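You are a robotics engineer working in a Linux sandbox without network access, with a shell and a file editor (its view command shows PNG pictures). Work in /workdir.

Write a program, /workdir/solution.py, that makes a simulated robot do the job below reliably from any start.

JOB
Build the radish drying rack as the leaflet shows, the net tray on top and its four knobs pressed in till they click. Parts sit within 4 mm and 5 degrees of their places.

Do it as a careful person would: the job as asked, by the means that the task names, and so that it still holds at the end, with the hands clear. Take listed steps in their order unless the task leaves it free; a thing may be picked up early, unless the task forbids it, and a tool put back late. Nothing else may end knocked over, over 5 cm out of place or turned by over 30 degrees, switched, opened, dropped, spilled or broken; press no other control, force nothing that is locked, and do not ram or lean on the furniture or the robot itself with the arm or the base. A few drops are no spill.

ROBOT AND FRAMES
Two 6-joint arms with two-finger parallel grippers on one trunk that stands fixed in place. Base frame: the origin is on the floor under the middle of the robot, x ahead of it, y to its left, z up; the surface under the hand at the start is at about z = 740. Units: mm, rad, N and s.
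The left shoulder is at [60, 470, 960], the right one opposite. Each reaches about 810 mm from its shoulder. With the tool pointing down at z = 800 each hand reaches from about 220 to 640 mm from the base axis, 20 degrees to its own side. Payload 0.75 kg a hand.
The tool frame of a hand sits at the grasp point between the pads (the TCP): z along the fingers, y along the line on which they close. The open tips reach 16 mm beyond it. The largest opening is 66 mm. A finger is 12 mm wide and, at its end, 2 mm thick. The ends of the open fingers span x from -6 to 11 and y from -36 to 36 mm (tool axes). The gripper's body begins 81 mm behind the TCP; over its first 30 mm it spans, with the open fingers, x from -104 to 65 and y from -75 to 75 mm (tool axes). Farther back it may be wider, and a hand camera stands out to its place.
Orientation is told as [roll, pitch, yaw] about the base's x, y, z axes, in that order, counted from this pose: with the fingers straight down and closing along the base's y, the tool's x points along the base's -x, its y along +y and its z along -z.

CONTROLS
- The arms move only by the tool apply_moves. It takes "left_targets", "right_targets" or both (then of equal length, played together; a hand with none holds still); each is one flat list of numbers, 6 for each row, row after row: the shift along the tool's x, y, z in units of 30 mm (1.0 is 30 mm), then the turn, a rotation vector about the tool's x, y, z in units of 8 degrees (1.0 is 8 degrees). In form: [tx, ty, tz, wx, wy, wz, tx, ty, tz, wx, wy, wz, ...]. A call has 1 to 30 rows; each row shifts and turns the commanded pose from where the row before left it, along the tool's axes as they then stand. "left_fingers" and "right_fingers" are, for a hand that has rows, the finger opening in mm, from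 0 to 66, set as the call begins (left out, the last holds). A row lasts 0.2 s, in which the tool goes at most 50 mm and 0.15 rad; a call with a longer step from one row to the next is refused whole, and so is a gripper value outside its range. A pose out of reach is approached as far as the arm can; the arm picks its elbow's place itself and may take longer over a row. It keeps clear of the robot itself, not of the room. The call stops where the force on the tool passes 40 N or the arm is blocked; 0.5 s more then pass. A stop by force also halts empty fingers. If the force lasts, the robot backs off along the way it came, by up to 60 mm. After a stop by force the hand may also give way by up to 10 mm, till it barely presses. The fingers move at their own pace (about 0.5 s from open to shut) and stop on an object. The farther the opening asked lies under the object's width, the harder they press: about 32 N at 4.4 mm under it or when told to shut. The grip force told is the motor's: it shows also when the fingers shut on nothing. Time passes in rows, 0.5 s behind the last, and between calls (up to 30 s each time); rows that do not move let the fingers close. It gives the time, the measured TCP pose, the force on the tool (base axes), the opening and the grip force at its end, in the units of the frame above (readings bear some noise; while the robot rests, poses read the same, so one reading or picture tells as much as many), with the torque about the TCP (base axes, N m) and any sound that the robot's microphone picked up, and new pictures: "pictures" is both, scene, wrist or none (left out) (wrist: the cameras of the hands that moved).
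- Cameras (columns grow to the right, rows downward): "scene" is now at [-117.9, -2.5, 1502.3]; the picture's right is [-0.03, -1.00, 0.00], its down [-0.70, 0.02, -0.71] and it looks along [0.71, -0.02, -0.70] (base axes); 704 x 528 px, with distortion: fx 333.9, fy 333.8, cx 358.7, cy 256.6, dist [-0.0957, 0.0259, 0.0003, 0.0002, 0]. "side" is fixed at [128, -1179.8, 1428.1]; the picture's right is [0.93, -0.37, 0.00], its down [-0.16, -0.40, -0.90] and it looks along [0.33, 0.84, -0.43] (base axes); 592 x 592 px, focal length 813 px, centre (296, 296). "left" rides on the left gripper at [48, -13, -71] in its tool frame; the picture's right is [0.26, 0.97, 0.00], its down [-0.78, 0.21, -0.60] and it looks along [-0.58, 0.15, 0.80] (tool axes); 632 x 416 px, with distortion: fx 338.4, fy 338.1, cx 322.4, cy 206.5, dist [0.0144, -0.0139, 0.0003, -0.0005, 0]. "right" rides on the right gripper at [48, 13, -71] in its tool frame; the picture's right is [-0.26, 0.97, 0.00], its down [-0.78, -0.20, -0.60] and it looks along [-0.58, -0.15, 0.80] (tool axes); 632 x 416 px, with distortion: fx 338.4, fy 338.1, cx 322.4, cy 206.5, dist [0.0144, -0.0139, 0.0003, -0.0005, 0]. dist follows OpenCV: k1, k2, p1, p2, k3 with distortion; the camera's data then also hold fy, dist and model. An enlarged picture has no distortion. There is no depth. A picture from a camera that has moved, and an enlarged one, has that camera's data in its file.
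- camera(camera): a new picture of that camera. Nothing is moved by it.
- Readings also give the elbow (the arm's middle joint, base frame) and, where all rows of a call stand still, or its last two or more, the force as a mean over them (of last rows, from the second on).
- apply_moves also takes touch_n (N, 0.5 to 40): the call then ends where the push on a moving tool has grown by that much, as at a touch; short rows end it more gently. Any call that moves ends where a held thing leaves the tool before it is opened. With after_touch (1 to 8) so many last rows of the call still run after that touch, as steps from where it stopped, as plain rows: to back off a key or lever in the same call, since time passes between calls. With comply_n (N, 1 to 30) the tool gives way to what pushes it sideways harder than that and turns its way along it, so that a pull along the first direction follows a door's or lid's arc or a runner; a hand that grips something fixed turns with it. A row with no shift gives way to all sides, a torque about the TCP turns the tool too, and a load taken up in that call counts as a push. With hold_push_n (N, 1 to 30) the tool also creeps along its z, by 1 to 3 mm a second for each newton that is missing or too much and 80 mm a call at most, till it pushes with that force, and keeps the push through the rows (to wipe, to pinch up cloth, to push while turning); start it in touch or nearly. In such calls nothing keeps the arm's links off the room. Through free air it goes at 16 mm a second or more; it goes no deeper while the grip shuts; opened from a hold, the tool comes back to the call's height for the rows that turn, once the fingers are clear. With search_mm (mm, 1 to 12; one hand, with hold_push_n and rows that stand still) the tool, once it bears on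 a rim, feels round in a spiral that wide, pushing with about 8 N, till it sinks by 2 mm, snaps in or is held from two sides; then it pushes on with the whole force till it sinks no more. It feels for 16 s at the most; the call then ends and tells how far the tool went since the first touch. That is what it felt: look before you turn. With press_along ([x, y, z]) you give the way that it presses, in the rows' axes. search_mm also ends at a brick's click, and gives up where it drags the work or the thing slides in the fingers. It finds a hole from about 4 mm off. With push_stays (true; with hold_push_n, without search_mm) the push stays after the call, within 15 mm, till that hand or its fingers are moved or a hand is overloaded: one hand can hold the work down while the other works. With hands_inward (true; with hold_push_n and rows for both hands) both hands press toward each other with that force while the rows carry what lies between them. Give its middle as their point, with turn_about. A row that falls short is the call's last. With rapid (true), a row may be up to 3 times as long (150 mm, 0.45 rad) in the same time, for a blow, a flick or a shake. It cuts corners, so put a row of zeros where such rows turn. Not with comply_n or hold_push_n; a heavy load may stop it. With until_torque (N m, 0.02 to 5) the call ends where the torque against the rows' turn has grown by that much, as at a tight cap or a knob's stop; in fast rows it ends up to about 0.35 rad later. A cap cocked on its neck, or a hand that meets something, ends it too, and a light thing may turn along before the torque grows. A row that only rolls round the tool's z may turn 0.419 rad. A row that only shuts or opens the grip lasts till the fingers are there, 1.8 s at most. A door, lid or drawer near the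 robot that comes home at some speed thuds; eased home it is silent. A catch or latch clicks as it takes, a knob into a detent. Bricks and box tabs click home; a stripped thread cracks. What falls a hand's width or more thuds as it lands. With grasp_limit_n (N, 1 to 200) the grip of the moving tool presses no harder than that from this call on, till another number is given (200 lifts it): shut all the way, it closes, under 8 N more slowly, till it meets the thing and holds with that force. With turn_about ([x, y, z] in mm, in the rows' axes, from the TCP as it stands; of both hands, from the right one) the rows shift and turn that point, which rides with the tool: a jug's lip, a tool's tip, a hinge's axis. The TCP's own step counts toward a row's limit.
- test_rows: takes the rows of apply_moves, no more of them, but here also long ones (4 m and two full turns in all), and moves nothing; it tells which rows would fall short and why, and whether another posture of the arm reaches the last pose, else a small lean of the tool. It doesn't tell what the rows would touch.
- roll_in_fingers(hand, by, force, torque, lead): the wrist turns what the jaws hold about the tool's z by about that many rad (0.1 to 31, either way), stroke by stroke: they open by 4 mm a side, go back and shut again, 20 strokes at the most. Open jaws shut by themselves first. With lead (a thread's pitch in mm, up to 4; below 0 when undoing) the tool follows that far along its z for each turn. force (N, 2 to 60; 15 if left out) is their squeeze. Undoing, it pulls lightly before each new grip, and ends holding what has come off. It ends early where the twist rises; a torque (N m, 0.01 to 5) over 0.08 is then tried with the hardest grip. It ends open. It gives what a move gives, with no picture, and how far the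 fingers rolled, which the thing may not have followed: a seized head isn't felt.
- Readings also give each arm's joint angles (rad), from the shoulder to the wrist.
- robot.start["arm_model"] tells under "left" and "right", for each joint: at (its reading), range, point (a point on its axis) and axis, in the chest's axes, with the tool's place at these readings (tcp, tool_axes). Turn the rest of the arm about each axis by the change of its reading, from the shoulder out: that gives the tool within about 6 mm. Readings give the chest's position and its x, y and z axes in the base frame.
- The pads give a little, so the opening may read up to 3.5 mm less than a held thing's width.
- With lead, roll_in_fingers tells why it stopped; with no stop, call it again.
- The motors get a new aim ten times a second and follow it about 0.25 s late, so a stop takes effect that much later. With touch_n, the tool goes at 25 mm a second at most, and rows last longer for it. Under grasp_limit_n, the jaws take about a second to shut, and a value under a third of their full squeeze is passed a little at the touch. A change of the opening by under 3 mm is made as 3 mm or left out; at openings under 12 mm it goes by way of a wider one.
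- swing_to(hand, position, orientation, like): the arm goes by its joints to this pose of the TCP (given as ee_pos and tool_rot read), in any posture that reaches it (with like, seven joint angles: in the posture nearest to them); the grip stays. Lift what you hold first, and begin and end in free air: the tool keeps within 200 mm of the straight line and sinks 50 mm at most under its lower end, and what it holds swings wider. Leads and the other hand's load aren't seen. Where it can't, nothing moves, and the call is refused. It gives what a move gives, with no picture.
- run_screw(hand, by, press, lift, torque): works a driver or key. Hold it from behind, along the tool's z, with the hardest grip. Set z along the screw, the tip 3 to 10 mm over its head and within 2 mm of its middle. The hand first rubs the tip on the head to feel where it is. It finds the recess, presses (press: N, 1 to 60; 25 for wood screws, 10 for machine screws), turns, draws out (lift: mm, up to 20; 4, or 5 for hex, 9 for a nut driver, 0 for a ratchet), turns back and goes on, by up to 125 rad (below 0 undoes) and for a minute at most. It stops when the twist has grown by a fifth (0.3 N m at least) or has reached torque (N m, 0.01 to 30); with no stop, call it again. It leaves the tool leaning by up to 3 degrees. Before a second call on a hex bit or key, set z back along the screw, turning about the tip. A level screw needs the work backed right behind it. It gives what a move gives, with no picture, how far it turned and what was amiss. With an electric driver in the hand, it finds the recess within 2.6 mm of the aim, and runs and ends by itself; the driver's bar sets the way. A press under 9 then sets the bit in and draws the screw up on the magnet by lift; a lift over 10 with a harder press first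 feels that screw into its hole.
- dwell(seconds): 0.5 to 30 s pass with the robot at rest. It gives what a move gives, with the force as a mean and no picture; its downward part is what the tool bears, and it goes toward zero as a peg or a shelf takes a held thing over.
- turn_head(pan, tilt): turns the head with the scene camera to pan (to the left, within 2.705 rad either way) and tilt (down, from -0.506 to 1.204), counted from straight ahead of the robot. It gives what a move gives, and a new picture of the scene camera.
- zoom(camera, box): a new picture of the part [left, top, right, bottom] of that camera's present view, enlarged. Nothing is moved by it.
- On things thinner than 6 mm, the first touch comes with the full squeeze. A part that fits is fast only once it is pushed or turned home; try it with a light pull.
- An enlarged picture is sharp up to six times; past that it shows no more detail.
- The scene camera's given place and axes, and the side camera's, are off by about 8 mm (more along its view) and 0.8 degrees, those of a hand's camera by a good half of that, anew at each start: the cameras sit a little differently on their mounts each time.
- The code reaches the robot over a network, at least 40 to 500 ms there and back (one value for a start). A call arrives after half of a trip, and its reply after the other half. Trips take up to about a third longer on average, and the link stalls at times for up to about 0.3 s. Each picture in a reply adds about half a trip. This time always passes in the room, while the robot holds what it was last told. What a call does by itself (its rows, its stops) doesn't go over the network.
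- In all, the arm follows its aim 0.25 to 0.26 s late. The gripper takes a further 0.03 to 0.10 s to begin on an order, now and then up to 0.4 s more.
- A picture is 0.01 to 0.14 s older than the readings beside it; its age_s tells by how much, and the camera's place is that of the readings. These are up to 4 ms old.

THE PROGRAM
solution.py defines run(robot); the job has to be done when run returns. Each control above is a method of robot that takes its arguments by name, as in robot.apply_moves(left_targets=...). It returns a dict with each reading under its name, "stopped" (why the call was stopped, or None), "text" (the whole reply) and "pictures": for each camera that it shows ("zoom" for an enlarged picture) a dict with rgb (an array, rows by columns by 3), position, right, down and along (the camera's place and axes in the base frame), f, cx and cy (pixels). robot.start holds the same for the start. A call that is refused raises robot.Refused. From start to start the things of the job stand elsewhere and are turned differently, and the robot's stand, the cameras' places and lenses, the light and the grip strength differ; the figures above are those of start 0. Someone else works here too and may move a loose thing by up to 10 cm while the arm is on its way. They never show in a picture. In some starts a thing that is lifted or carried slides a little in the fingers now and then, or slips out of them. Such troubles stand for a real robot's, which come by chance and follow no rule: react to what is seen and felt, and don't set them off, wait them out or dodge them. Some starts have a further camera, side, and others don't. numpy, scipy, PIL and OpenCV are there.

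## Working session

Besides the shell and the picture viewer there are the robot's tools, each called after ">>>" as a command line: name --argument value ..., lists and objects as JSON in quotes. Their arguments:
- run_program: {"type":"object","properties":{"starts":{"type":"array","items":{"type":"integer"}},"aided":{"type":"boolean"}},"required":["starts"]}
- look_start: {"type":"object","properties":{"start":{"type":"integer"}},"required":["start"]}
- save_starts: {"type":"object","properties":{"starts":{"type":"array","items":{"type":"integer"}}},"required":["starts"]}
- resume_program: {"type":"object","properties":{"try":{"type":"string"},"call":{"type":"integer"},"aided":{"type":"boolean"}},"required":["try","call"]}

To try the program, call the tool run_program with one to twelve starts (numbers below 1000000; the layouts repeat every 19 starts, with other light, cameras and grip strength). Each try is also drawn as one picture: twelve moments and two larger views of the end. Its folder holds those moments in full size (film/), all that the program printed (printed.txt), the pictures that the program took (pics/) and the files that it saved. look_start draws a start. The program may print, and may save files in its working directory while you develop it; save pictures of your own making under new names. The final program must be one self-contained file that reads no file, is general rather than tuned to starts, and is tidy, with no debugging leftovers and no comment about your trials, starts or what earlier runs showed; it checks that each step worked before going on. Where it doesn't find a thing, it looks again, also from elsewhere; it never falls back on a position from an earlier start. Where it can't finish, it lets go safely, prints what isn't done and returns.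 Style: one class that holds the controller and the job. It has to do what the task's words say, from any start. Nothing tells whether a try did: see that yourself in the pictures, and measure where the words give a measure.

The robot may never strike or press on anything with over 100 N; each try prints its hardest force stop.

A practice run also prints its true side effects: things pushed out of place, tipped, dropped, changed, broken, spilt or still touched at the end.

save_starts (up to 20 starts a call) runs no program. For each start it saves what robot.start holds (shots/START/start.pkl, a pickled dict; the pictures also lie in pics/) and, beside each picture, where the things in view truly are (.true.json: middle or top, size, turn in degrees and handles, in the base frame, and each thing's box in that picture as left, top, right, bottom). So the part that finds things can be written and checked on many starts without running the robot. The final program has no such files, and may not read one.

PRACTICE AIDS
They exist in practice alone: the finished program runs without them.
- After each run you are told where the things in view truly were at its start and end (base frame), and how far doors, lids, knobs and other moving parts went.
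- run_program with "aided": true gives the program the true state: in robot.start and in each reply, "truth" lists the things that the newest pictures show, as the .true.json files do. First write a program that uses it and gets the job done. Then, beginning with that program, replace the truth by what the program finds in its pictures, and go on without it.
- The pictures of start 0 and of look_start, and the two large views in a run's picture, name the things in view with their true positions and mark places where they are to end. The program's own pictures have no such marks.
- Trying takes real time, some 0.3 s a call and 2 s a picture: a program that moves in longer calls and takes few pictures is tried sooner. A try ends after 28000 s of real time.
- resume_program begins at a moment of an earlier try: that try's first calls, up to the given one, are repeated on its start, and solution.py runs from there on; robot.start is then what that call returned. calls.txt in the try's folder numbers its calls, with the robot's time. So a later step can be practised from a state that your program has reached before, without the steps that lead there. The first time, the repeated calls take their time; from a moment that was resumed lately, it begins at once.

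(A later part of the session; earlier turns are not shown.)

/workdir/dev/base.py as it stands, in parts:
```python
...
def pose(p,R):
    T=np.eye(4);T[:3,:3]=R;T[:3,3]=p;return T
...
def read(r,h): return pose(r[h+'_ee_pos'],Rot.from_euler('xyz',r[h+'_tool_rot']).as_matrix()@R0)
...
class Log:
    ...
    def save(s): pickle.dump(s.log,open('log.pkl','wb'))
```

```bash
cd /workdir; ls runs/003_start0/pics | grep png | tr '\n' ' '; python3 - <<'E'
import cv2,numpy as np,glob
f=sorted(glob.glob('runs/003_start0/pics/*left.png'))
I=[cv2.imread(x) for x in f]
sel=[1,2,3,4,5,14,15,16,18]
I=[I[i] for i in sel]
cv2.imwrite('my/a.png',np.vstack([np.hstack(I[i:i+3]) for i in (0,3,6)]))
E
```

```text
000_left.png 000_right.png 000_scene.png 000_side.png 093_left.png 096_left.png 098_left.png 101_left.png 104_left.png 107_left.png 109_left.png 111_left.png 114_left.png 116_left.png 119_left.png 121_left.png 123_left.png 126_left.png 127_left.png 128_left.png 129_left.png 130_left.png 131_scene.png 
```

View /workdir/my/a.png

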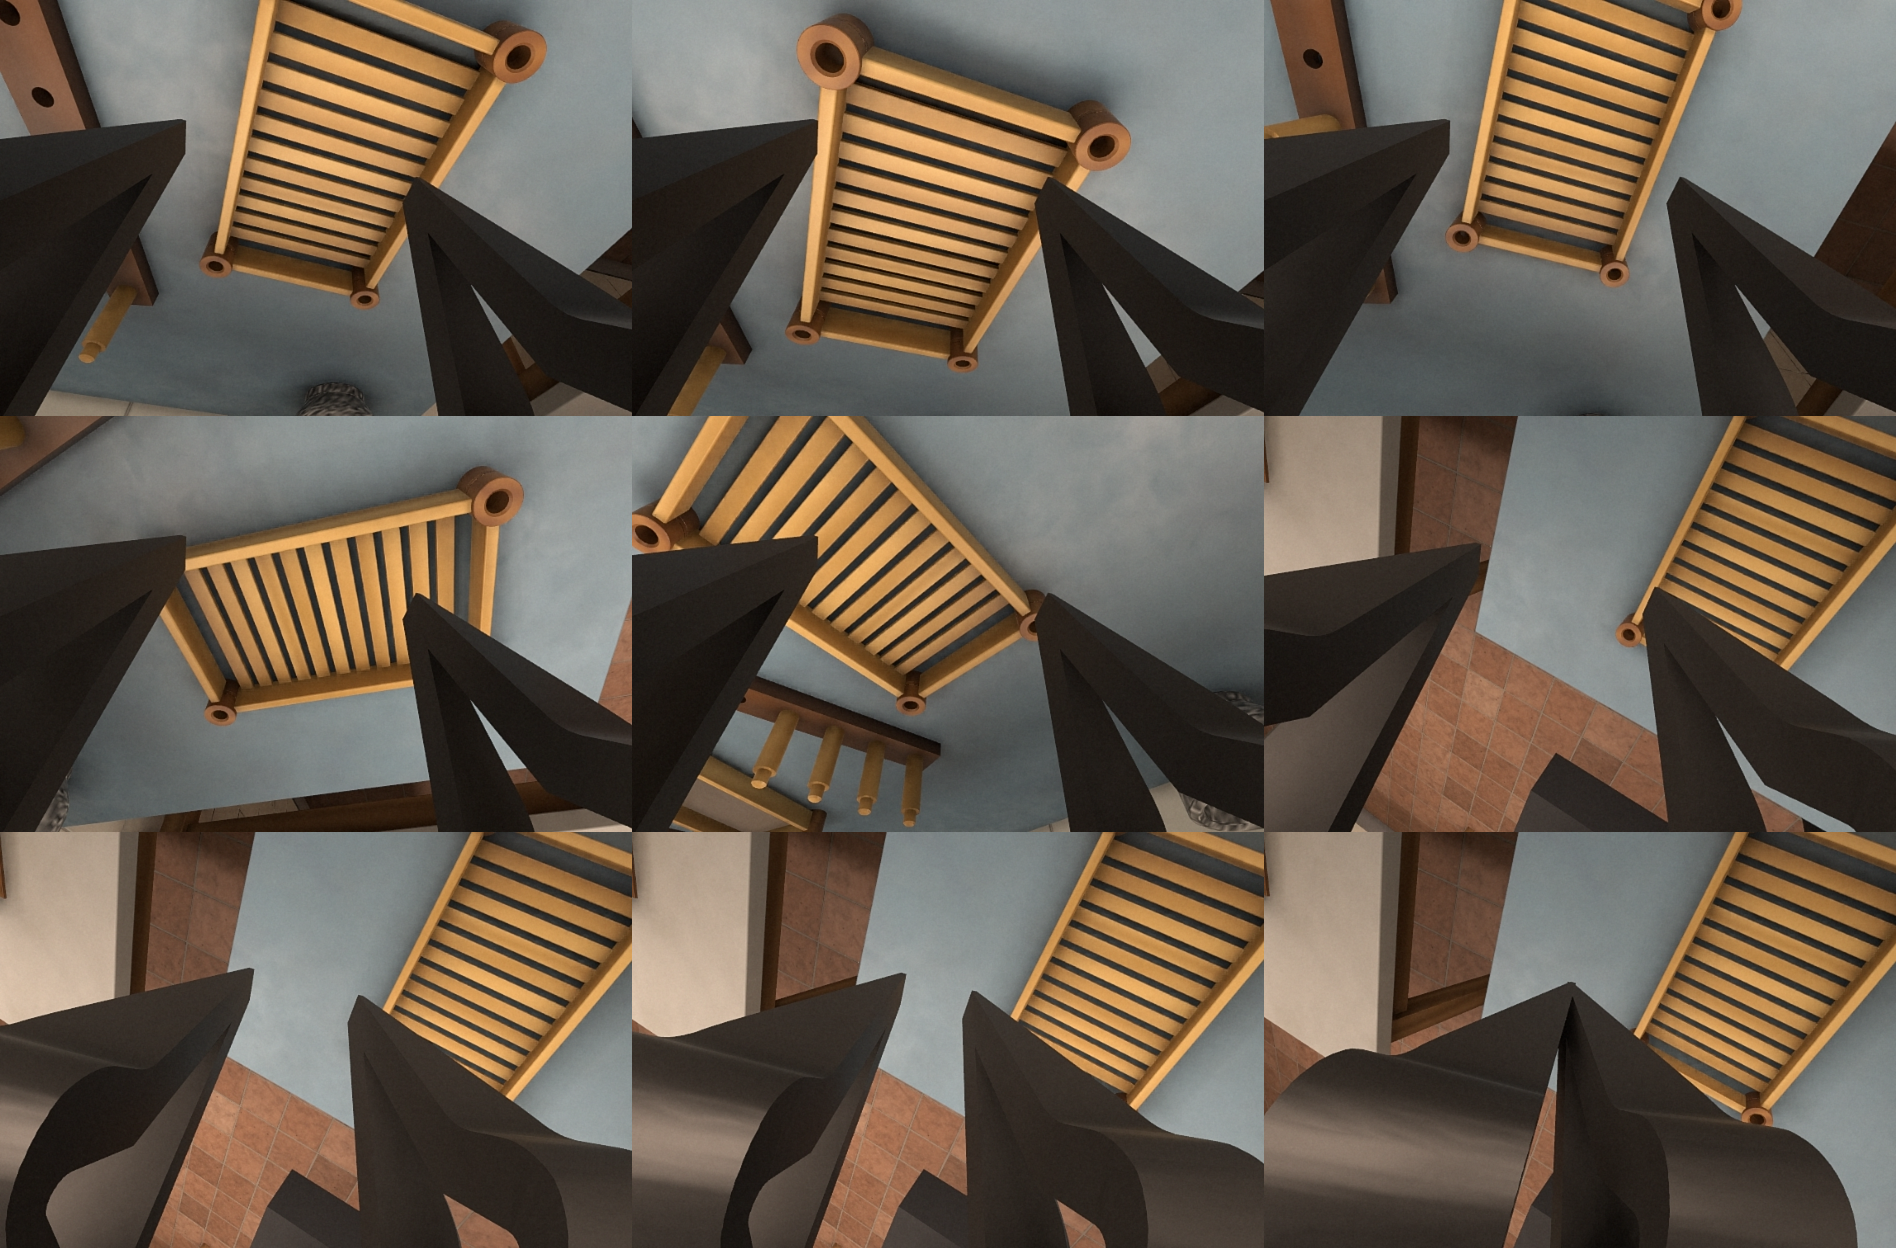

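```bash
cd /workdir; cat >> dev/base.py <<'E'
def rz(a): c,s=np.cos(a),np.sin(a);return np.array([[c,-s,0],[s,c,0],[0,0,1]])
def ry(a): c,s=np.cos(a),np.sin(a);return np.array([[c,0,s],[0,1,0],[-s,0,c]])
L1,L2,L3,OFF=305.94,300.,199.7,0.1974
SH={'left':np.array([60,470,960.]),'right':np.array([60,-470,960.])}
SG={'left':np.array([-1,1,1,-1,1,-1]),'right':np.ones(6)}
def joints(r,h): return np.delete(r[h+'_joint angles'],2)*SG[h]
def fk(h,q):
    b=q[1]+q[2];R=rz(q[0])@ry(b)@rz(q[3])@ry(q[4])@rz(q[5])
    w=SH[h]+rz(q[0])@np.array([L1*np.sin(q[1]+OFF)+L2*np.sin(b),0,L1*np.cos(q[1]+OFF)+L2*np.cos(b)])
    return pose(w+L3*R[:,2],R)
def wrap(a): return (a+np.pi)%(2*np.pi)-np.pi
def ik(h,T,near=None):
    w=T[:3,3]-L3*T[:3,2]-SH[h];a=np.arctan2(w[1],w[0]);r=np.hypot(*w[:2]);d=np.hypot(r,w[2])
    c=(L1**2+d*d-L2**2)/(2*L1*d)
    if c>1: return None
    al=np.arctan2(r,w[2])-np.arccos(c);b=np.arctan2(r-L1*np.sin(al),w[2]-L1*np.cos(al))
    M=(rz(a)@ry(b)).T@T[:3,:3]
    q5=np.arccos(np.clip(M[2,2],-1,1));q4=np.arctan2(M[1,2],M[0,2]);q6=np.arctan2(M[2,1],-M[2,0])
    s=[np.array([a,al-OFF,b-al+OFF,q4,q5,q6]),np.array([a,al-OFF,b-al+OFF,wrap(q4+np.pi),-q5,wrap(q6+np.pi)])]
    return s[0] if near is None else min(s,key=lambda q:np.abs(q-near).sum())
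def rows_of(path):
    out=[]
    for A,B in zip(path,path[1:]):
        out+=list(A[:3,:3].T@(B[:3,3]-A[:3,3])/30)+list(np.degrees(Rot.from_matrix(A[:3,:3].T@B[:3,:3]).as_rotvec())/8)
    return [float(x) for x in out]
def aim(h,p,tilt,roll,side=0):
    """tool at p, tilted outward by tilt deg along radial(+side), rolled about own z"""
    p=np.array(p,float);a=np.arctan2(*(p-SH[h])[1::-1])+np.radians(side)
    return pose(p,rz(a)@ry(np.pi-np.radians(tilt))@rz(np.radians(roll)))
E
python3 - <<'E'
import sys; sys.path.insert(0,'dev')
from base import *
np.set_printoptions(precision=1,suppress=True,linewidth=170)
L=pickle.load(open('runs/003_start0/log.pkl','rb'))
h='left';cmd=read(L[0][2],h)
for i,(n,k,r) in enumerate(L[:92]):
    if n=='apply_moves':
        for row in np.reshape(k['left_targets'],(-1,6)):
            cmd=cmd@pose(row[:3]*30,Rot.from_rotvec(np.radians(row[3:]*8)).as_matrix())
    q=joints(r,h);qi=ik(h,read(r,h),q);qc=ik(h,cmd,q)
    if i%3==0 or i>78: print(i,'ik-q',(qi-q)*1e3,'cmd-q',(qc-qi)*1e3,'q',q.round(2).tolist() if i>78 else '')
for i in range(88,93): print(L[i][2]['stopped'],[l for l in L[i][2]['text'].split('\n') if not l.startswith(('left_','right_','chest','head','t:'))])
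E
```

```text
0 ik-q [ 0.  -0.8  2.2  1.4 -1.7  0. ] cmd-q [0. 0. 0. 0. 0. 0.] q 
3 ik-q [-1.5 -0.3  2.4  1.3 -1.5 -2.6] cmd-q [ 1.3  8.9 -3.8  3.7  1.8 -2.6] q 
6 ik-q [-0.6 -1.2  2.  -0.9 -2.1 -0.7] cmd-q [ 0.4  7.8 -5.4  5.9  2.4 -4.6] q 
9 ik-q [ 0.  -1.4  2.5 -0.8 -1.4 -0.1] cmd-q [ -0.5   7.6 -12.9   5.8   5.1  -5.4] q 
12 ik-q [ 0.3 -0.7  0.4 -0.7 -1.   0.1] cmd-q [ -1.    5.6 -10.9   5.7   3.1  -5.8] q 
15 ik-q [-0.6 -2.9  2.2 -0.8 -1.5 -0.7] cmd-q [-0.1  4.7 -7.7  5.8  4.9 -5. ] q 
18 ik-q [ 0.6 -1.3  1.2 -0.7 -0.1 -2.6] cmd-q [ 2.9 -5.5  5.4  5.7 -0.  -3. ] q 
21 ik-q [ 0.4 -2.3  1.   1.5  0.  -1.9] cmd-q [  3.3 -13.2   7.6   5.5  -3.6  -3.4] q 
24 ik-q [ 0.6 -1.9  1.9  1.7 -2.3 -2.7] cmd-q [  3.3 -15.3   5.7   5.3  -4.5  -2.3] q 
27 ik-q [-1.  -1.8  2.8  1.7 -2.3 -2.3] cmd-q [  3.  -14.3   0.7   5.3  -0.6  -2.7] q 
30 ik-q [ 0.1 -1.7  2.6  1.6 -2.2 -0.2] cmd-q [ 1.7 -5.7 -6.   5.4  0.6 -5. ] q 
33 ik-q [-0.3 -2.   3.2  1.6 -2.3 -0.6] cmd-q [ 3.4 -5.1 -4.9  5.4  0.8 -3.3] q 
36 ik-q [-0.2 -1.2  0.5 -0.6 -0.3  0.6] cmd-q [ 2.6 -5.6 -2.7  7.6 -1.  -5.2] q 
39 ik-q [ 0.7 -1.   2.5 -0.6 -1.5  1.5] cmd-q [-0.5 -3.6 -3.9  7.6  0.1 -8.4] q 
42 ik-q [ 0.4 -0.5  0.9 -0.7 -1.5 -0.8] cmd-q [ -3.5  -4.5  -1.8   7.7  -1.  -11.4] q 
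45 ik-q [ 1.7 -0.9  1.4 -0.8 -1.7  0.6] cmd-q [ -2.2  -4.5  -1.9   7.8  -0.9 -10. ] q 
48 ik-q [ 0.9 -1.2  0.3 -0.8 -0.4 -0.2] cmd-q [ -2.7  -4.4  -0.5   7.8  -2.3 -10.6] q 
51 ik-q [ 0.2 -2.1  3.2 -0.9 -2.4  1.1] cmd-q [ 2.3 -3.5 -1.3  7.9 -0.3 -5.7] q 
54 ik-q [ 0.1 -1.9  3.7 -0.9 -3.   0.1] cmd-q [ 3.6 -3.5 -2.1  7.9  0.4 -2.3] q 
57 ik-q [ 0.1 -1.3  0.3 -0.7 -0.2 -0.2] cmd-q [ 3.7 -9.  -3.4  7.7  0.2 -2.1] q 
60 ik-q [ 0.1 -2.6  3.5 -0.5 -3.2 -1.3] cmd-q [  3.7 -11.6  -9.4   7.5   3.8  -2. ] q 
63 ik-q [ 0.6 -1.3  2.8 -0.5 -0.7 -0.8] cmd-q [  1.2 -10.4  -8.3   7.5   4.5  -4.5] q 
66 ik-q [ 0.4 -2.2  2.7 -0.7 -1.8 -0.9] cmd-q [ 1.4 -4.8 -3.4  7.7 -2.  -4.3] q 
69 ik-q [ 0.9 -1.2  3.7 -1.  -1.7 -0.1] cmd-q [ 0.8  1.1  0.4  8.  -1.7 -5.1] q 
72 ik-q [ 0.9 -2.2  1.9 -1.3 -0.9  0.1] cmd-q [ 0.8  5.1  4.8  8.3 -3.1 -5.3] q 
75 ik-q [ 1.  -1.   2.1  0.6 -2.4  0.3] cmd-q [ 0.8  5.6  1.1  8.4  2.1 -5.5] q 
78 ik-q [ 1.  -2.   2.3  0.8 -1.5  0.1] cmd-q [ 0.8 -0.4 -3.7  8.2  5.9 -5.3] q 
79 ik-q [ 1.  -2.5  1.9  0.8 -0.5  0.1] cmd-q [ 0.8  0.1 -3.3  8.2  4.9 -5.3] q [0.03, 0.14, 1.96, -0.01, 1.04, 0.03]
80 ik-q [ 1.  -2.5  1.9  0.8 -0.5  0.1] cmd-q [ 0.8  0.1 -3.3  8.2  4.9 -5.3] q [0.03, 0.14, 1.96, -0.01, 1.04, 0.03]
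81 ik-q [ 0.1 -1.3  2.7  1.2 -2.2 -1. ] cmd-q [  2.4 -10.5   9.9   7.8 -10.   -4.5] q [0.09, 0.12, 2.15, -0.01, 0.89, 0.1]
82 ik-q [-0.8 -1.8  1.9 -1.6 -1.6  2. ] cmd-q [  1.3 -10.    5.7  10.6  -4.5  -9.5] q [0.09, 0.12, 2.15, -0.01, 0.88, 0.1]
83 ik-q [-0.5 -0.3  1.4 -1.2 -0.  -0.8] cmd-q [ -5.9   4.7 -10.7  14.6   7.7  -5.1] q [0.07, 0.43, 1.37, 0.0, 1.61, 0.07]
84 ik-q [ 0.3 -0.8  0.8  0.7 -0.2 -1.8] cmd-q [-4.8  3.2 -8.  10.7  3.9 -4.2] q [0.07, 0.43, 1.36, 0.0, 1.61, 0.07]
85 ik-q [-0.1 -1.9  2.7 -0.9 -0.8 -0.4] cmd-q [ -1.4 -18.7   7.7  10.9  -6.4  -8.3] q [-0.12, 0.34, 1.68, -0.01, 1.14, -1.16]
86 ik-q [-0.8 -2.7  2.   1.1 -0.1  0.1] cmd-q [ -0.7 -17.8   6.4   8.9  -5.2  -6.8] q [-0.12, 0.34, 1.68, -0.01, 1.14, -1.16]
87 ik-q [-0.2 -2.5  3.8  0.  -1.5 -0.6] cmd-q [ 0.4  3.1 -9.4 14.   4.1 -1. ] q [0.3, 0.37, 1.61, -0.01, 1.16, 1.35]
88 ik-q [-0.4 -2.1  2.7  0.  -0.8 -0.7] cmd-q [ 0.5  2.7 -8.4 14.   3.5 -0.9] q [0.3, 0.37, 1.61, -0.01, 1.16, 1.35]
89 ik-q [ 0.1 -1.1  1.9 -0.5  1.3  0.9] cmd-q [  -45.5    72.   -127.3     5.5    52.7 -5580.2] q [0.14, 0.5, 1.39, -0.0, 1.25, 3.06]
90 ik-q [-0.6 -2.3  3.7 -0.3 -1.2  0.1] cmd-q [  -44.7    73.2  -129.1     5.3    55.2 -5579.4] q [0.14, 0.5, 1.39, -0.0, 1.25, 3.06]
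91 ik-q [ 0.2 -1.5  1.2 -0.3  1.7 -0. ] cmd-q [ -116.4  -191.5   308.3     2.3  -118.6 -4084.3] q [0.14, 0.5, 1.39, -0.0, 1.25, 3.06]
None ["left joints allow a turn about the tool's z of: [1.571, -4.363]"]
None ['left hand out of reach, approached as far as the arm can: row 17 (row 17: joint 6 at its end (1 is at the shoulder); short by 4.0 mm and 0.105 rad)', "left joints allow a turn about the tool's z of: [0.0, -6.109]"]
None ["left joints allow a turn about the tool's z of: [0.0, -6.109]"]
None ['left hand out of reach, approached as far as the arm can: row 1 (row 1: joint 6 at its end (1 is at the shoulder); short by 5.0 mm and 0.105 rad)', "left joints allow a turn about the tool's z of: [0.0, -6.109]"]
None ["left joints allow a turn about the tool's z of: [0.0, -6.109]"]
```

```bash
cd /workdir; cat >> dev/base.py <<'E'
class Arm:
    def __init__(s,rb,h): s.rb,s.h=rb,h; s.cmd=read(rb.start,h); s.q=ik(h,s.cmd,joints(rb.start,h))
    def send(s,path,**k):
        P=[s.cmd]+path
        for i in range(0,len(path),30):
            kw=dict(k) if i+30>=len(path) else {}
            r=s.rb.apply_moves(**{s.h+'_targets':rows_of(P[i:i+31])},**kw)
            if r['stopped'] or 'out of reach' in r['text']: print('!!',r['stopped'],[l for l in r['text'].split('\n') if 'reach' in l])
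        s.cmd=path[-1];s.q=ik(s.h,s.cmd,s.q);return r
    def jmove(s,T,**k):
        q=ik(s.h,T);assert q is not None and np.abs(q[[3,5]]).max()<3.0 and q[4]<2.15,(q,T)
        n=1
        while True:
            P=[fk(s.h,s.q+(q-s.q)*i/n) for i in range(n+1)]
            R=np.reshape(rows_of(P),(-1,6))
            if np.linalg.norm(R[:,:3],axis=1).max()*30<40 and np.linalg.norm(R[:,3:],axis=1).max()*8<7.5: break
            n+=1
        return s.send(P[1:]+[P[-1]],**k)
    def line(s,T,step=25,**k):
        A=s.cmd;d=T[:3,3]-A[:3,3]; w=Rot.from_matrix(A[:3,:3].T@T[:3,:3]).as_rotvec()
        n=max(1,int(np.ceil(max(np.linalg.norm(d)/step,np.linalg.norm(w)/0.12))))
        return s.send([pose(A[:3,3]+d*i/n,A[:3,:3]@Rot.from_rotvec(w*i/n).as_matrix()) for i in range(1,n+1)],**k)
def proj(p,X):
    d=np.array(X)-p['position'];return np.array([d@p['right']/(d@p['along'])*p['f']+p['cx'],d@p['down']/(d@p['along'])*p['f']+p['cy']])
E
cat dev/base.py > solution.py; cat >> solution.py <<'E'
def run(robot):
    rb=Log(robot)
    try: go(rb)
    finally: rb.save()
def go(rb):
    T=rb.start['truth']
    A={h:Arm(rb,h) for h in SH}
    for h,s in (('left',1),('right',-1)): A[h].jmove(aim(h,[330,s*640,1060],0,0))
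    r=rb.turn_head(pan=0,tilt=0.85); sc=r['pictures']['scene']; T=r['truth']
    if isinstance(T,dict): T=T['things']
    g=lambda n:[np.array(t['centre']) for t in T if t['name']==n]
    for c in g('drip tray')+g('slatted tray')+g('net tray')+[g('bamboo post')[2],g('bamboo post')[3],[380,0,750]]:
        u,v=proj(sc,c); rb.zoom(camera='scene',box=[int(u-80),int(v-60),int(u+80),int(v+60)])
    D=g('drip tray')[0]
    for h,s,n in (('left',1,'slatted tray'),('right',-1,'net tray')):
        C=g(n)[0];a=A[h]
        rad=lambda X:(X-SH[h])*[1,1,0]/np.linalg.norm((X-SH[h])[:2])
        def see(p,tilt,roll,side=0,zoom=False):
            P=aim(h,p,tilt,roll,side)
            if ik(h,P) is None: print('skip',p,tilt);return
            a.jmove(P,pictures='wrist')
            if zoom: rb.zoom(camera=h,box=[158,20,474,228])
        up=np.array([0,0,1.])
        see(C-60*rad(C)+170*up,0,0,zoom=True)
        see(C-40*rad(C)+120*up,0,0,zoom=True)
        see(C+170*up,0,90);see(C+170*up,0,-90);see(C+30*rad(C)+170*up,0,160);see(C+30*rad(C)+170*up,20,160);see(C+170*up,40,160,zoom=True)
        see(C+170*up,30,90);see(C+170*up,30,-90)
        see(C-110*rad(C)+140*up,20,0);see(C-140*rad(C)+100*up,35,0);see(C+170*up,-25,0,zoom=True)
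        see(C-60*rad(C)+170*up,25,0,90);see(C-60*rad(C)+170*up,25,0,-90)
        see(C-60*rad(C)+300*up,0,0)
        see(D-150*rad(D)+220*up,0,0);see(D-130*rad(D)+160*up,0,0,zoom=True);see(D-140*rad(D)+150*up,25,0);see(D-40*rad(D)+160*up,30,160);see(D-40*rad(D)+160*up,30,90)
        see(C-60*rad(C)+170*up,0,0)
        see([330,s*480,800],0,0)
        for w in (66,50,35,20,8,0):
            a.line(a.cmd,**{h+'_fingers':w});a.line(a.cmd);rb.zoom(camera=h,box=[0,0,632,416])
            if w in (66,20): rb.zoom(camera=h,box=[126,80,506,330])
        a.line(a.cmd,**{h+'_fingers':66})
        if h=='right':
            see([400,-480,900],0,0)
            for k in (0,90):
                see([400,-480,900],0,k)
                u,v=proj(rb.start['pictures']['side'],[400,-480,960]);rb.zoom(camera='side',box=[int(max(0,u-130)),int(v-130),int(max(0,u-130)+260),int(v+130)])
        a.jmove(aim(h,[330,s*640,1060],0,0))
E
```

```text
(no output)
```

>>> run_program --starts '[2]' --aided true

```text
start 2: the program crashed; ended at 50 s after 23 calls; force stops 0; side effects: none; picture: runs/004_start2/film.png
truly, at the start (base frame, mm): drip tray middle [487.0, -50.0, 756.0], turned -85.0 degrees; slatted tray middle [485.0, 441.0, 756.0], turned -134.0 degrees; net tray middle [515.0, -419.0, 756.0], turned 132.0 degrees; bamboo post middle [550.0, 143.0, 785.0], turned -81.0 degrees; bamboo post middle [463.0, -217.0, 785.0], turned -91.0 degrees; bamboo post middle [597.0, 151.0, 785.0], turned -81.0 degrees; bamboo post middle [511.0, -218.0, 785.0], turned -91.0 degrees; bamboo post middle [645.0, 158.0, 785.0], turned -81.0 degrees; bamboo post middle [559.0, -218.0, 785.0], turned -91.0 degrees; bamboo post middle [692.0, 166.0, 785.0], turned -81.0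 degrees; bamboo post middle [607.0, -219.0, 785.0], turned -91.0 degrees; corner knob middle [392.0, 162.0, 752.0], turned 158.0 degrees; corner knob middle [316.0, -134.0, 752.0], turned 140.0 degrees; corner knob middle [407.0, 244.0, 752.0], turned -27.0 degrees; corner knob middle [336.0, 101.0, 752.0], turned 123.0 degrees; peg board middle [487.0, -218.0, 748.0], turned -91.0 degrees
truly, at the end (base frame, mm): drip tray middle [487.0, -50.0, 756.0], turned -85.0 degrees; slatted tray middle [485.0, 441.0, 756.0], turned -134.0 degrees; net tray middle [515.0, -419.0, 756.0], turned 132.0 degrees; bamboo post middle [550.0, 143.0, 785.0], turned -81.0 degrees; bamboo post middle [463.0, -217.0, 785.0], turned -91.0 degrees; bamboo post middle [597.0, 151.0, 785.0], turned -81.0 degrees; bamboo post middle [511.0, -218.0, 785.0], turned -91.0 degrees; bamboo post middle [645.0, 158.0, 785.0], turned -81.0 degrees; bamboo post middle [559.0, -218.0, 785.0], turned -91.0 degrees; bamboo post middle [692.0, 166.0, 785.0], turned -81.0 degrees; bamboo post middle [607.0, -219.0, 785.0], turned -91.0 degrees; corner knob middle [392.0, 162.0, 752.0], turned 158.0 degrees; corner knob middle [316.0, -134.0, 752.0], turned 140.0 degrees; corner knob middle [407.0, 244.0, 752.0], turned -27.0 degrees; corner knob middle [336.0, 101.0, 752.0], turned 123.0 degrees; peg board middle [574.0, 147.0, 748.0], turned -81.0 degrees
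Traceback (most recent call last):
  File "solution.py", line 81, in run
    try: go(rb)
         ~~^^^^
  File "solution.py", line 106, in go
    see(C-110*rad(C)+140*up,20,0);see(C-140*rad(C)+100*up,35,0);see(C+170*up,-25,0,zoom=True)
                                  ~~~^^^^^^^^^^^^^^^^^^^^^^^^^^
  File "solution.py", line 99, in see
    a.jmove(P,pictures='wrist')
    ~~~~~~~^^^^^^^^^^^^^^^^^^^^
  File "solution.py", line 65, in jmove
    q=ik(s.h,T);assert q is not None and np.abs(q[[3,5]]).max()<3.0 and q[4]<2.15,(q,T)
                       ^^^^^^^^^^^^^^^^^^^^^^^^^^^^^^^^^^^^^^^^^^^^^^^^^^^^^^^^^^
AssertionError: (array([-0.06812969, -0.19659575,  2.73087501,  3.14159265,  0.00355184,
       -3.14159265]), array([[-8.17251669e-01,  6.80769930e-02,  5.72245779e-01,
         3.45324790e+02],
       [ 5.57654080e-02,  9.97680070e-01, -3.90473591e-02,
         4.50530779e+02],
       [-5.73576436e-01,  0.00000000e+00, -8.19152044e-01,
         8.56000000e+02],
       [ 0.00000000e+00,  0.00000000e+00,  0.00000000e+00,
         1.00000000e+00]]))
```

```bash
cd /workdir; sed -i "s/if ik(h,P) is None: print('skip',p,tilt);return/q=ik(h,P)\n            if q is None or not 0.15<q[4]<2.1 or abs(q[[3,5]]).max()>2.95: print('skip',p,tilt);return/" solution.py; grep -n "skip" solution.py
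```

```text
99:            if q is None or not 0.15<q[4]<2.1 or abs(q[[3,5]]).max()>2.95: print('skip',p,tilt);return
```

>>> run_program --starts '[2]' --aided true

```text
start 2: the program crashed; ended at 198 s after 109 calls; force stops 0; side effects: none; picture: runs/005_start2/film.png
truly, at the start (base frame, mm): drip tray middle [487.0, -50.0, 756.0], turned -85.0 degrees; slatted tray middle [485.0, 441.0, 756.0], turned -134.0 degrees; net tray middle [515.0, -419.0, 756.0], turned 132.0 degrees; bamboo post middle [550.0, 143.0, 785.0], turned -81.0 degrees; bamboo post middle [463.0, -217.0, 785.0], turned -91.0 degrees; bamboo post middle [597.0, 151.0, 785.0], turned -81.0 degrees; bamboo post middle [511.0, -218.0, 785.0], turned -91.0 degrees; bamboo post middle [645.0, 158.0, 785.0], turned -81.0 degrees; bamboo post middle [559.0, -218.0, 785.0], turned -91.0 degrees; bamboo post middle [692.0, 166.0, 785.0], turned -81.0 degrees; bamboo post middle [607.0, -219.0, 785.0], turned -91.0 degrees; corner knob middle [392.0, 162.0, 752.0], turned 158.0 degrees; corner knob middle [316.0, -134.0, 752.0], turned 140.0 degrees; corner knob middle [407.0, 244.0, 752.0], turned -27.0 degrees; corner knob middle [336.0, 101.0, 752.0], turned 123.0 degrees; peg board middle [487.0, -218.0, 748.0], turned -91.0 degrees
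truly, at the end (base frame, mm): drip tray middle [487.0, -50.0, 756.0], turned -85.0 degrees; slatted tray middle [485.0, 441.0, 756.0], turned -134.0 degrees; net tray middle [515.0, -419.0, 756.0], turned 132.0 degrees; bamboo post middle [550.0, 143.0, 785.0], turned -81.0 degrees; bamboo post middle [463.0, -217.0, 785.0], turned -91.0 degrees; bamboo post middle [597.0, 151.0, 785.0], turned -81.0 degrees; bamboo post middle [511.0, -218.0, 785.0], turned -91.0 degrees; bamboo post middle [645.0, 158.0, 785.0], turned -81.0 degrees; bamboo post middle [559.0, -218.0, 785.0], turned -91.0 degrees; bamboo post middle [692.0, 166.0, 785.0], turned -81.0 degrees; bamboo post middle [607.0, -219.0, 785.0], turned -91.0 degrees; corner knob middle [392.0, 162.0, 752.0], turned 158.0 degrees; corner knob middle [316.0, -134.0, 752.0], turned 140.0 degrees; corner knob middle [407.0, 244.0, 752.0], turned -27.0 degrees; corner knob middle [336.0, 101.0, 752.0], turned 123.0 degrees; peg board middle [487.0, -218.0, 748.0], turned -91.0 degrees
skip [345.32479013 450.53077903 856.        ] 35
skip [ 375.87125788 -434.59465022  856.        ] 35
Traceback (most recent call last):
  File "solution.py", line 81, in run
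    try: go(rb)
         ~~^^^^
  File "solution.py", line 121, in go
    u,v=proj(rb.start['pictures']['side'],[400,-480,960]);rb.zoom(camera='side',box=[int(max(0,u-130)),int(v-130),int(max(0,u-130)+260),int(v+130)])
                                                          ~~~~~~~^^^^^^^^^^^^^^^^^^^^^^^^^^^^^^^^^^^^^^^^^^^^^^^^^^^^^^^^^^^^^^^^^^^^^^^^^^^^^^^^^^^
  File "solution.py", line 21, in f
    r=getattr(s.robot,n)(**k);s.log.append((n,k,r))
Refused: -19 is not a number from 0 to 592
```

```bash
cd /workdir; cat > dev/ld.py <<'E'
import pickle,numpy as np,cv2
def pics(run):
    L=pickle.load(open(f'runs/{run}/log.pkl','rb'));out=[];last=None
    for i,(n,k,r) in enumerate(L):
        if 'left_ee_pos' in r: last=r
        for c,p in (r.get('pictures') or {}).items():
            out.append(dict(i=i,cam=k['camera'] if c=='zoom' else c,zoom=c=='zoom',p=p,r=last,k=k))
    return L,out
def mont(ims,n,path,scale=1):
    h=max(i.shape[0] for i in ims);w=max(i.shape[1] for i in ims)
    ims=[np.pad(i,((0,h-i.shape[0]),(0,w-i.shape[1]),(0,0))) for i in ims]
    while len(ims)%n: ims.append(ims[0]*0)
    m=np.vstack([np.hstack(ims[i:i+n]) for i in range(0,len(ims),n)])
    if scale!=1: m=cv2.resize(m,None,fx=scale,fy=scale,interpolation=cv2.INTER_AREA if scale<1 else cv2.INTER_CUBIC)
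    cv2.imwrite(path,m[...,::-1])
E
python3 - <<'E'
import sys; sys.path.insert(0,'dev')
from ld import *
L,P=pics('005_start2')
print([(j,x['cam'][0]+('z' if x['zoom'] else '')) for j,x in enumerate(P)])
print(list(L[3][2].keys()), type(L[3][2]['truth']))
print([k for k in L[4][2]], {k:v for k,v in P[40]['p'].items() if k!='rgb'})
Z=[x for x in P if x['zoom']]
mont([Z[i]['p']['rgb'] for i in (0,1,4)]+[Z[i]['p']['rgb'] for i in (6,7,10,20,12,16)],3,'my/a.png')
E
```

```text
[(0, 's'), (1, 'r'), (2, 'l'), (3, 's'), (4, 's'), (5, 'sz'), (6, 'sz'), (7, 'sz'), (8, 'sz'), (9, 'sz'), (10, 'sz'), (11, 'l'), (12, 'lz'), (13, 'l'), (14, 'lz'), (15, 'l'), (16, 'l'), (17, 'l'), (18, 'l'), (19, 'l'), (20, 'lz'), (21, 'l'), (22, 'l'), (23, 'l'), (24, 'l'), (25, 'lz'), (26, 'l'), (27, 'l'), (28, 'l'), (29, 'l'), (30, 'l'), (31, 'lz'), (32, 'l'), (33, 'l'), (34, 'l'), (35, 'l'), (36, 'l'), (37, 'lz'), (38, 'lz'), (39, 'lz'), (40, 'lz'), (41, 'lz'), (42, 'lz'), (43, 'lz'), (44, 'lz'), (45, 'r'), (46, 'rz'), (47, 'r'), (48, 'rz'), (49, 'r'), (50, 'r'), (51, 'r'), (52, 'r'), (53, 'r'), (54, 'rz'), (55, 'r'), (56, 'r'), (57, 'r'), (58, 'r'), (59, 'rz'), (60, 'r'), (61, 'r'), (62, 'r'), (63, 'r'), (64, 'r'), (65, 'rz'), (66, 'r'), (67, 'r'), (68, 'r'), (69, 'r'), (70, 'r'), (71, 'rz'), (72, 'rz'), (73, 'rz'), (74, 'rz'), (75, 'rz'), (76, 'rz'), (77, 'rz'), (78, 'rz'), (79, 'r'), (80, 'r')]
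['stopped', 'text', 't', 'left_ee_pos', 'left_tool_rot', 'left_ft_force', 'left_torque', 'left_gripper_width', 'left_gripper_force', 'left_joint angles', 'left_elbow', 'right_ee_pos', 'right_tool_rot', 'right_ft_force', 'right_torque', 'right_gripper_width', 'right_gripper_force', 'right_joint angles', 'right_elbow', 'chest position', 'chest axes', 'head pan, tilt', 'truth', 'pictures'] <class 'list'>
['stopped', 'text', '4.34 times; it has an f, cx and cy of its own', 'truth', 'pictures'] {'position': array([282.6, 462.1, 869.9]), 'right': array([-0.2923,  0.9562, -0.0157]), 'down': array([0.7638, 0.2433, 0.5979]), 'along': array([ 0.5756,  0.1629, -0.8014]), 'f': 335.9, 'cx': 322.0, 'cy': 206.1, 'age_s': 0.044}
```

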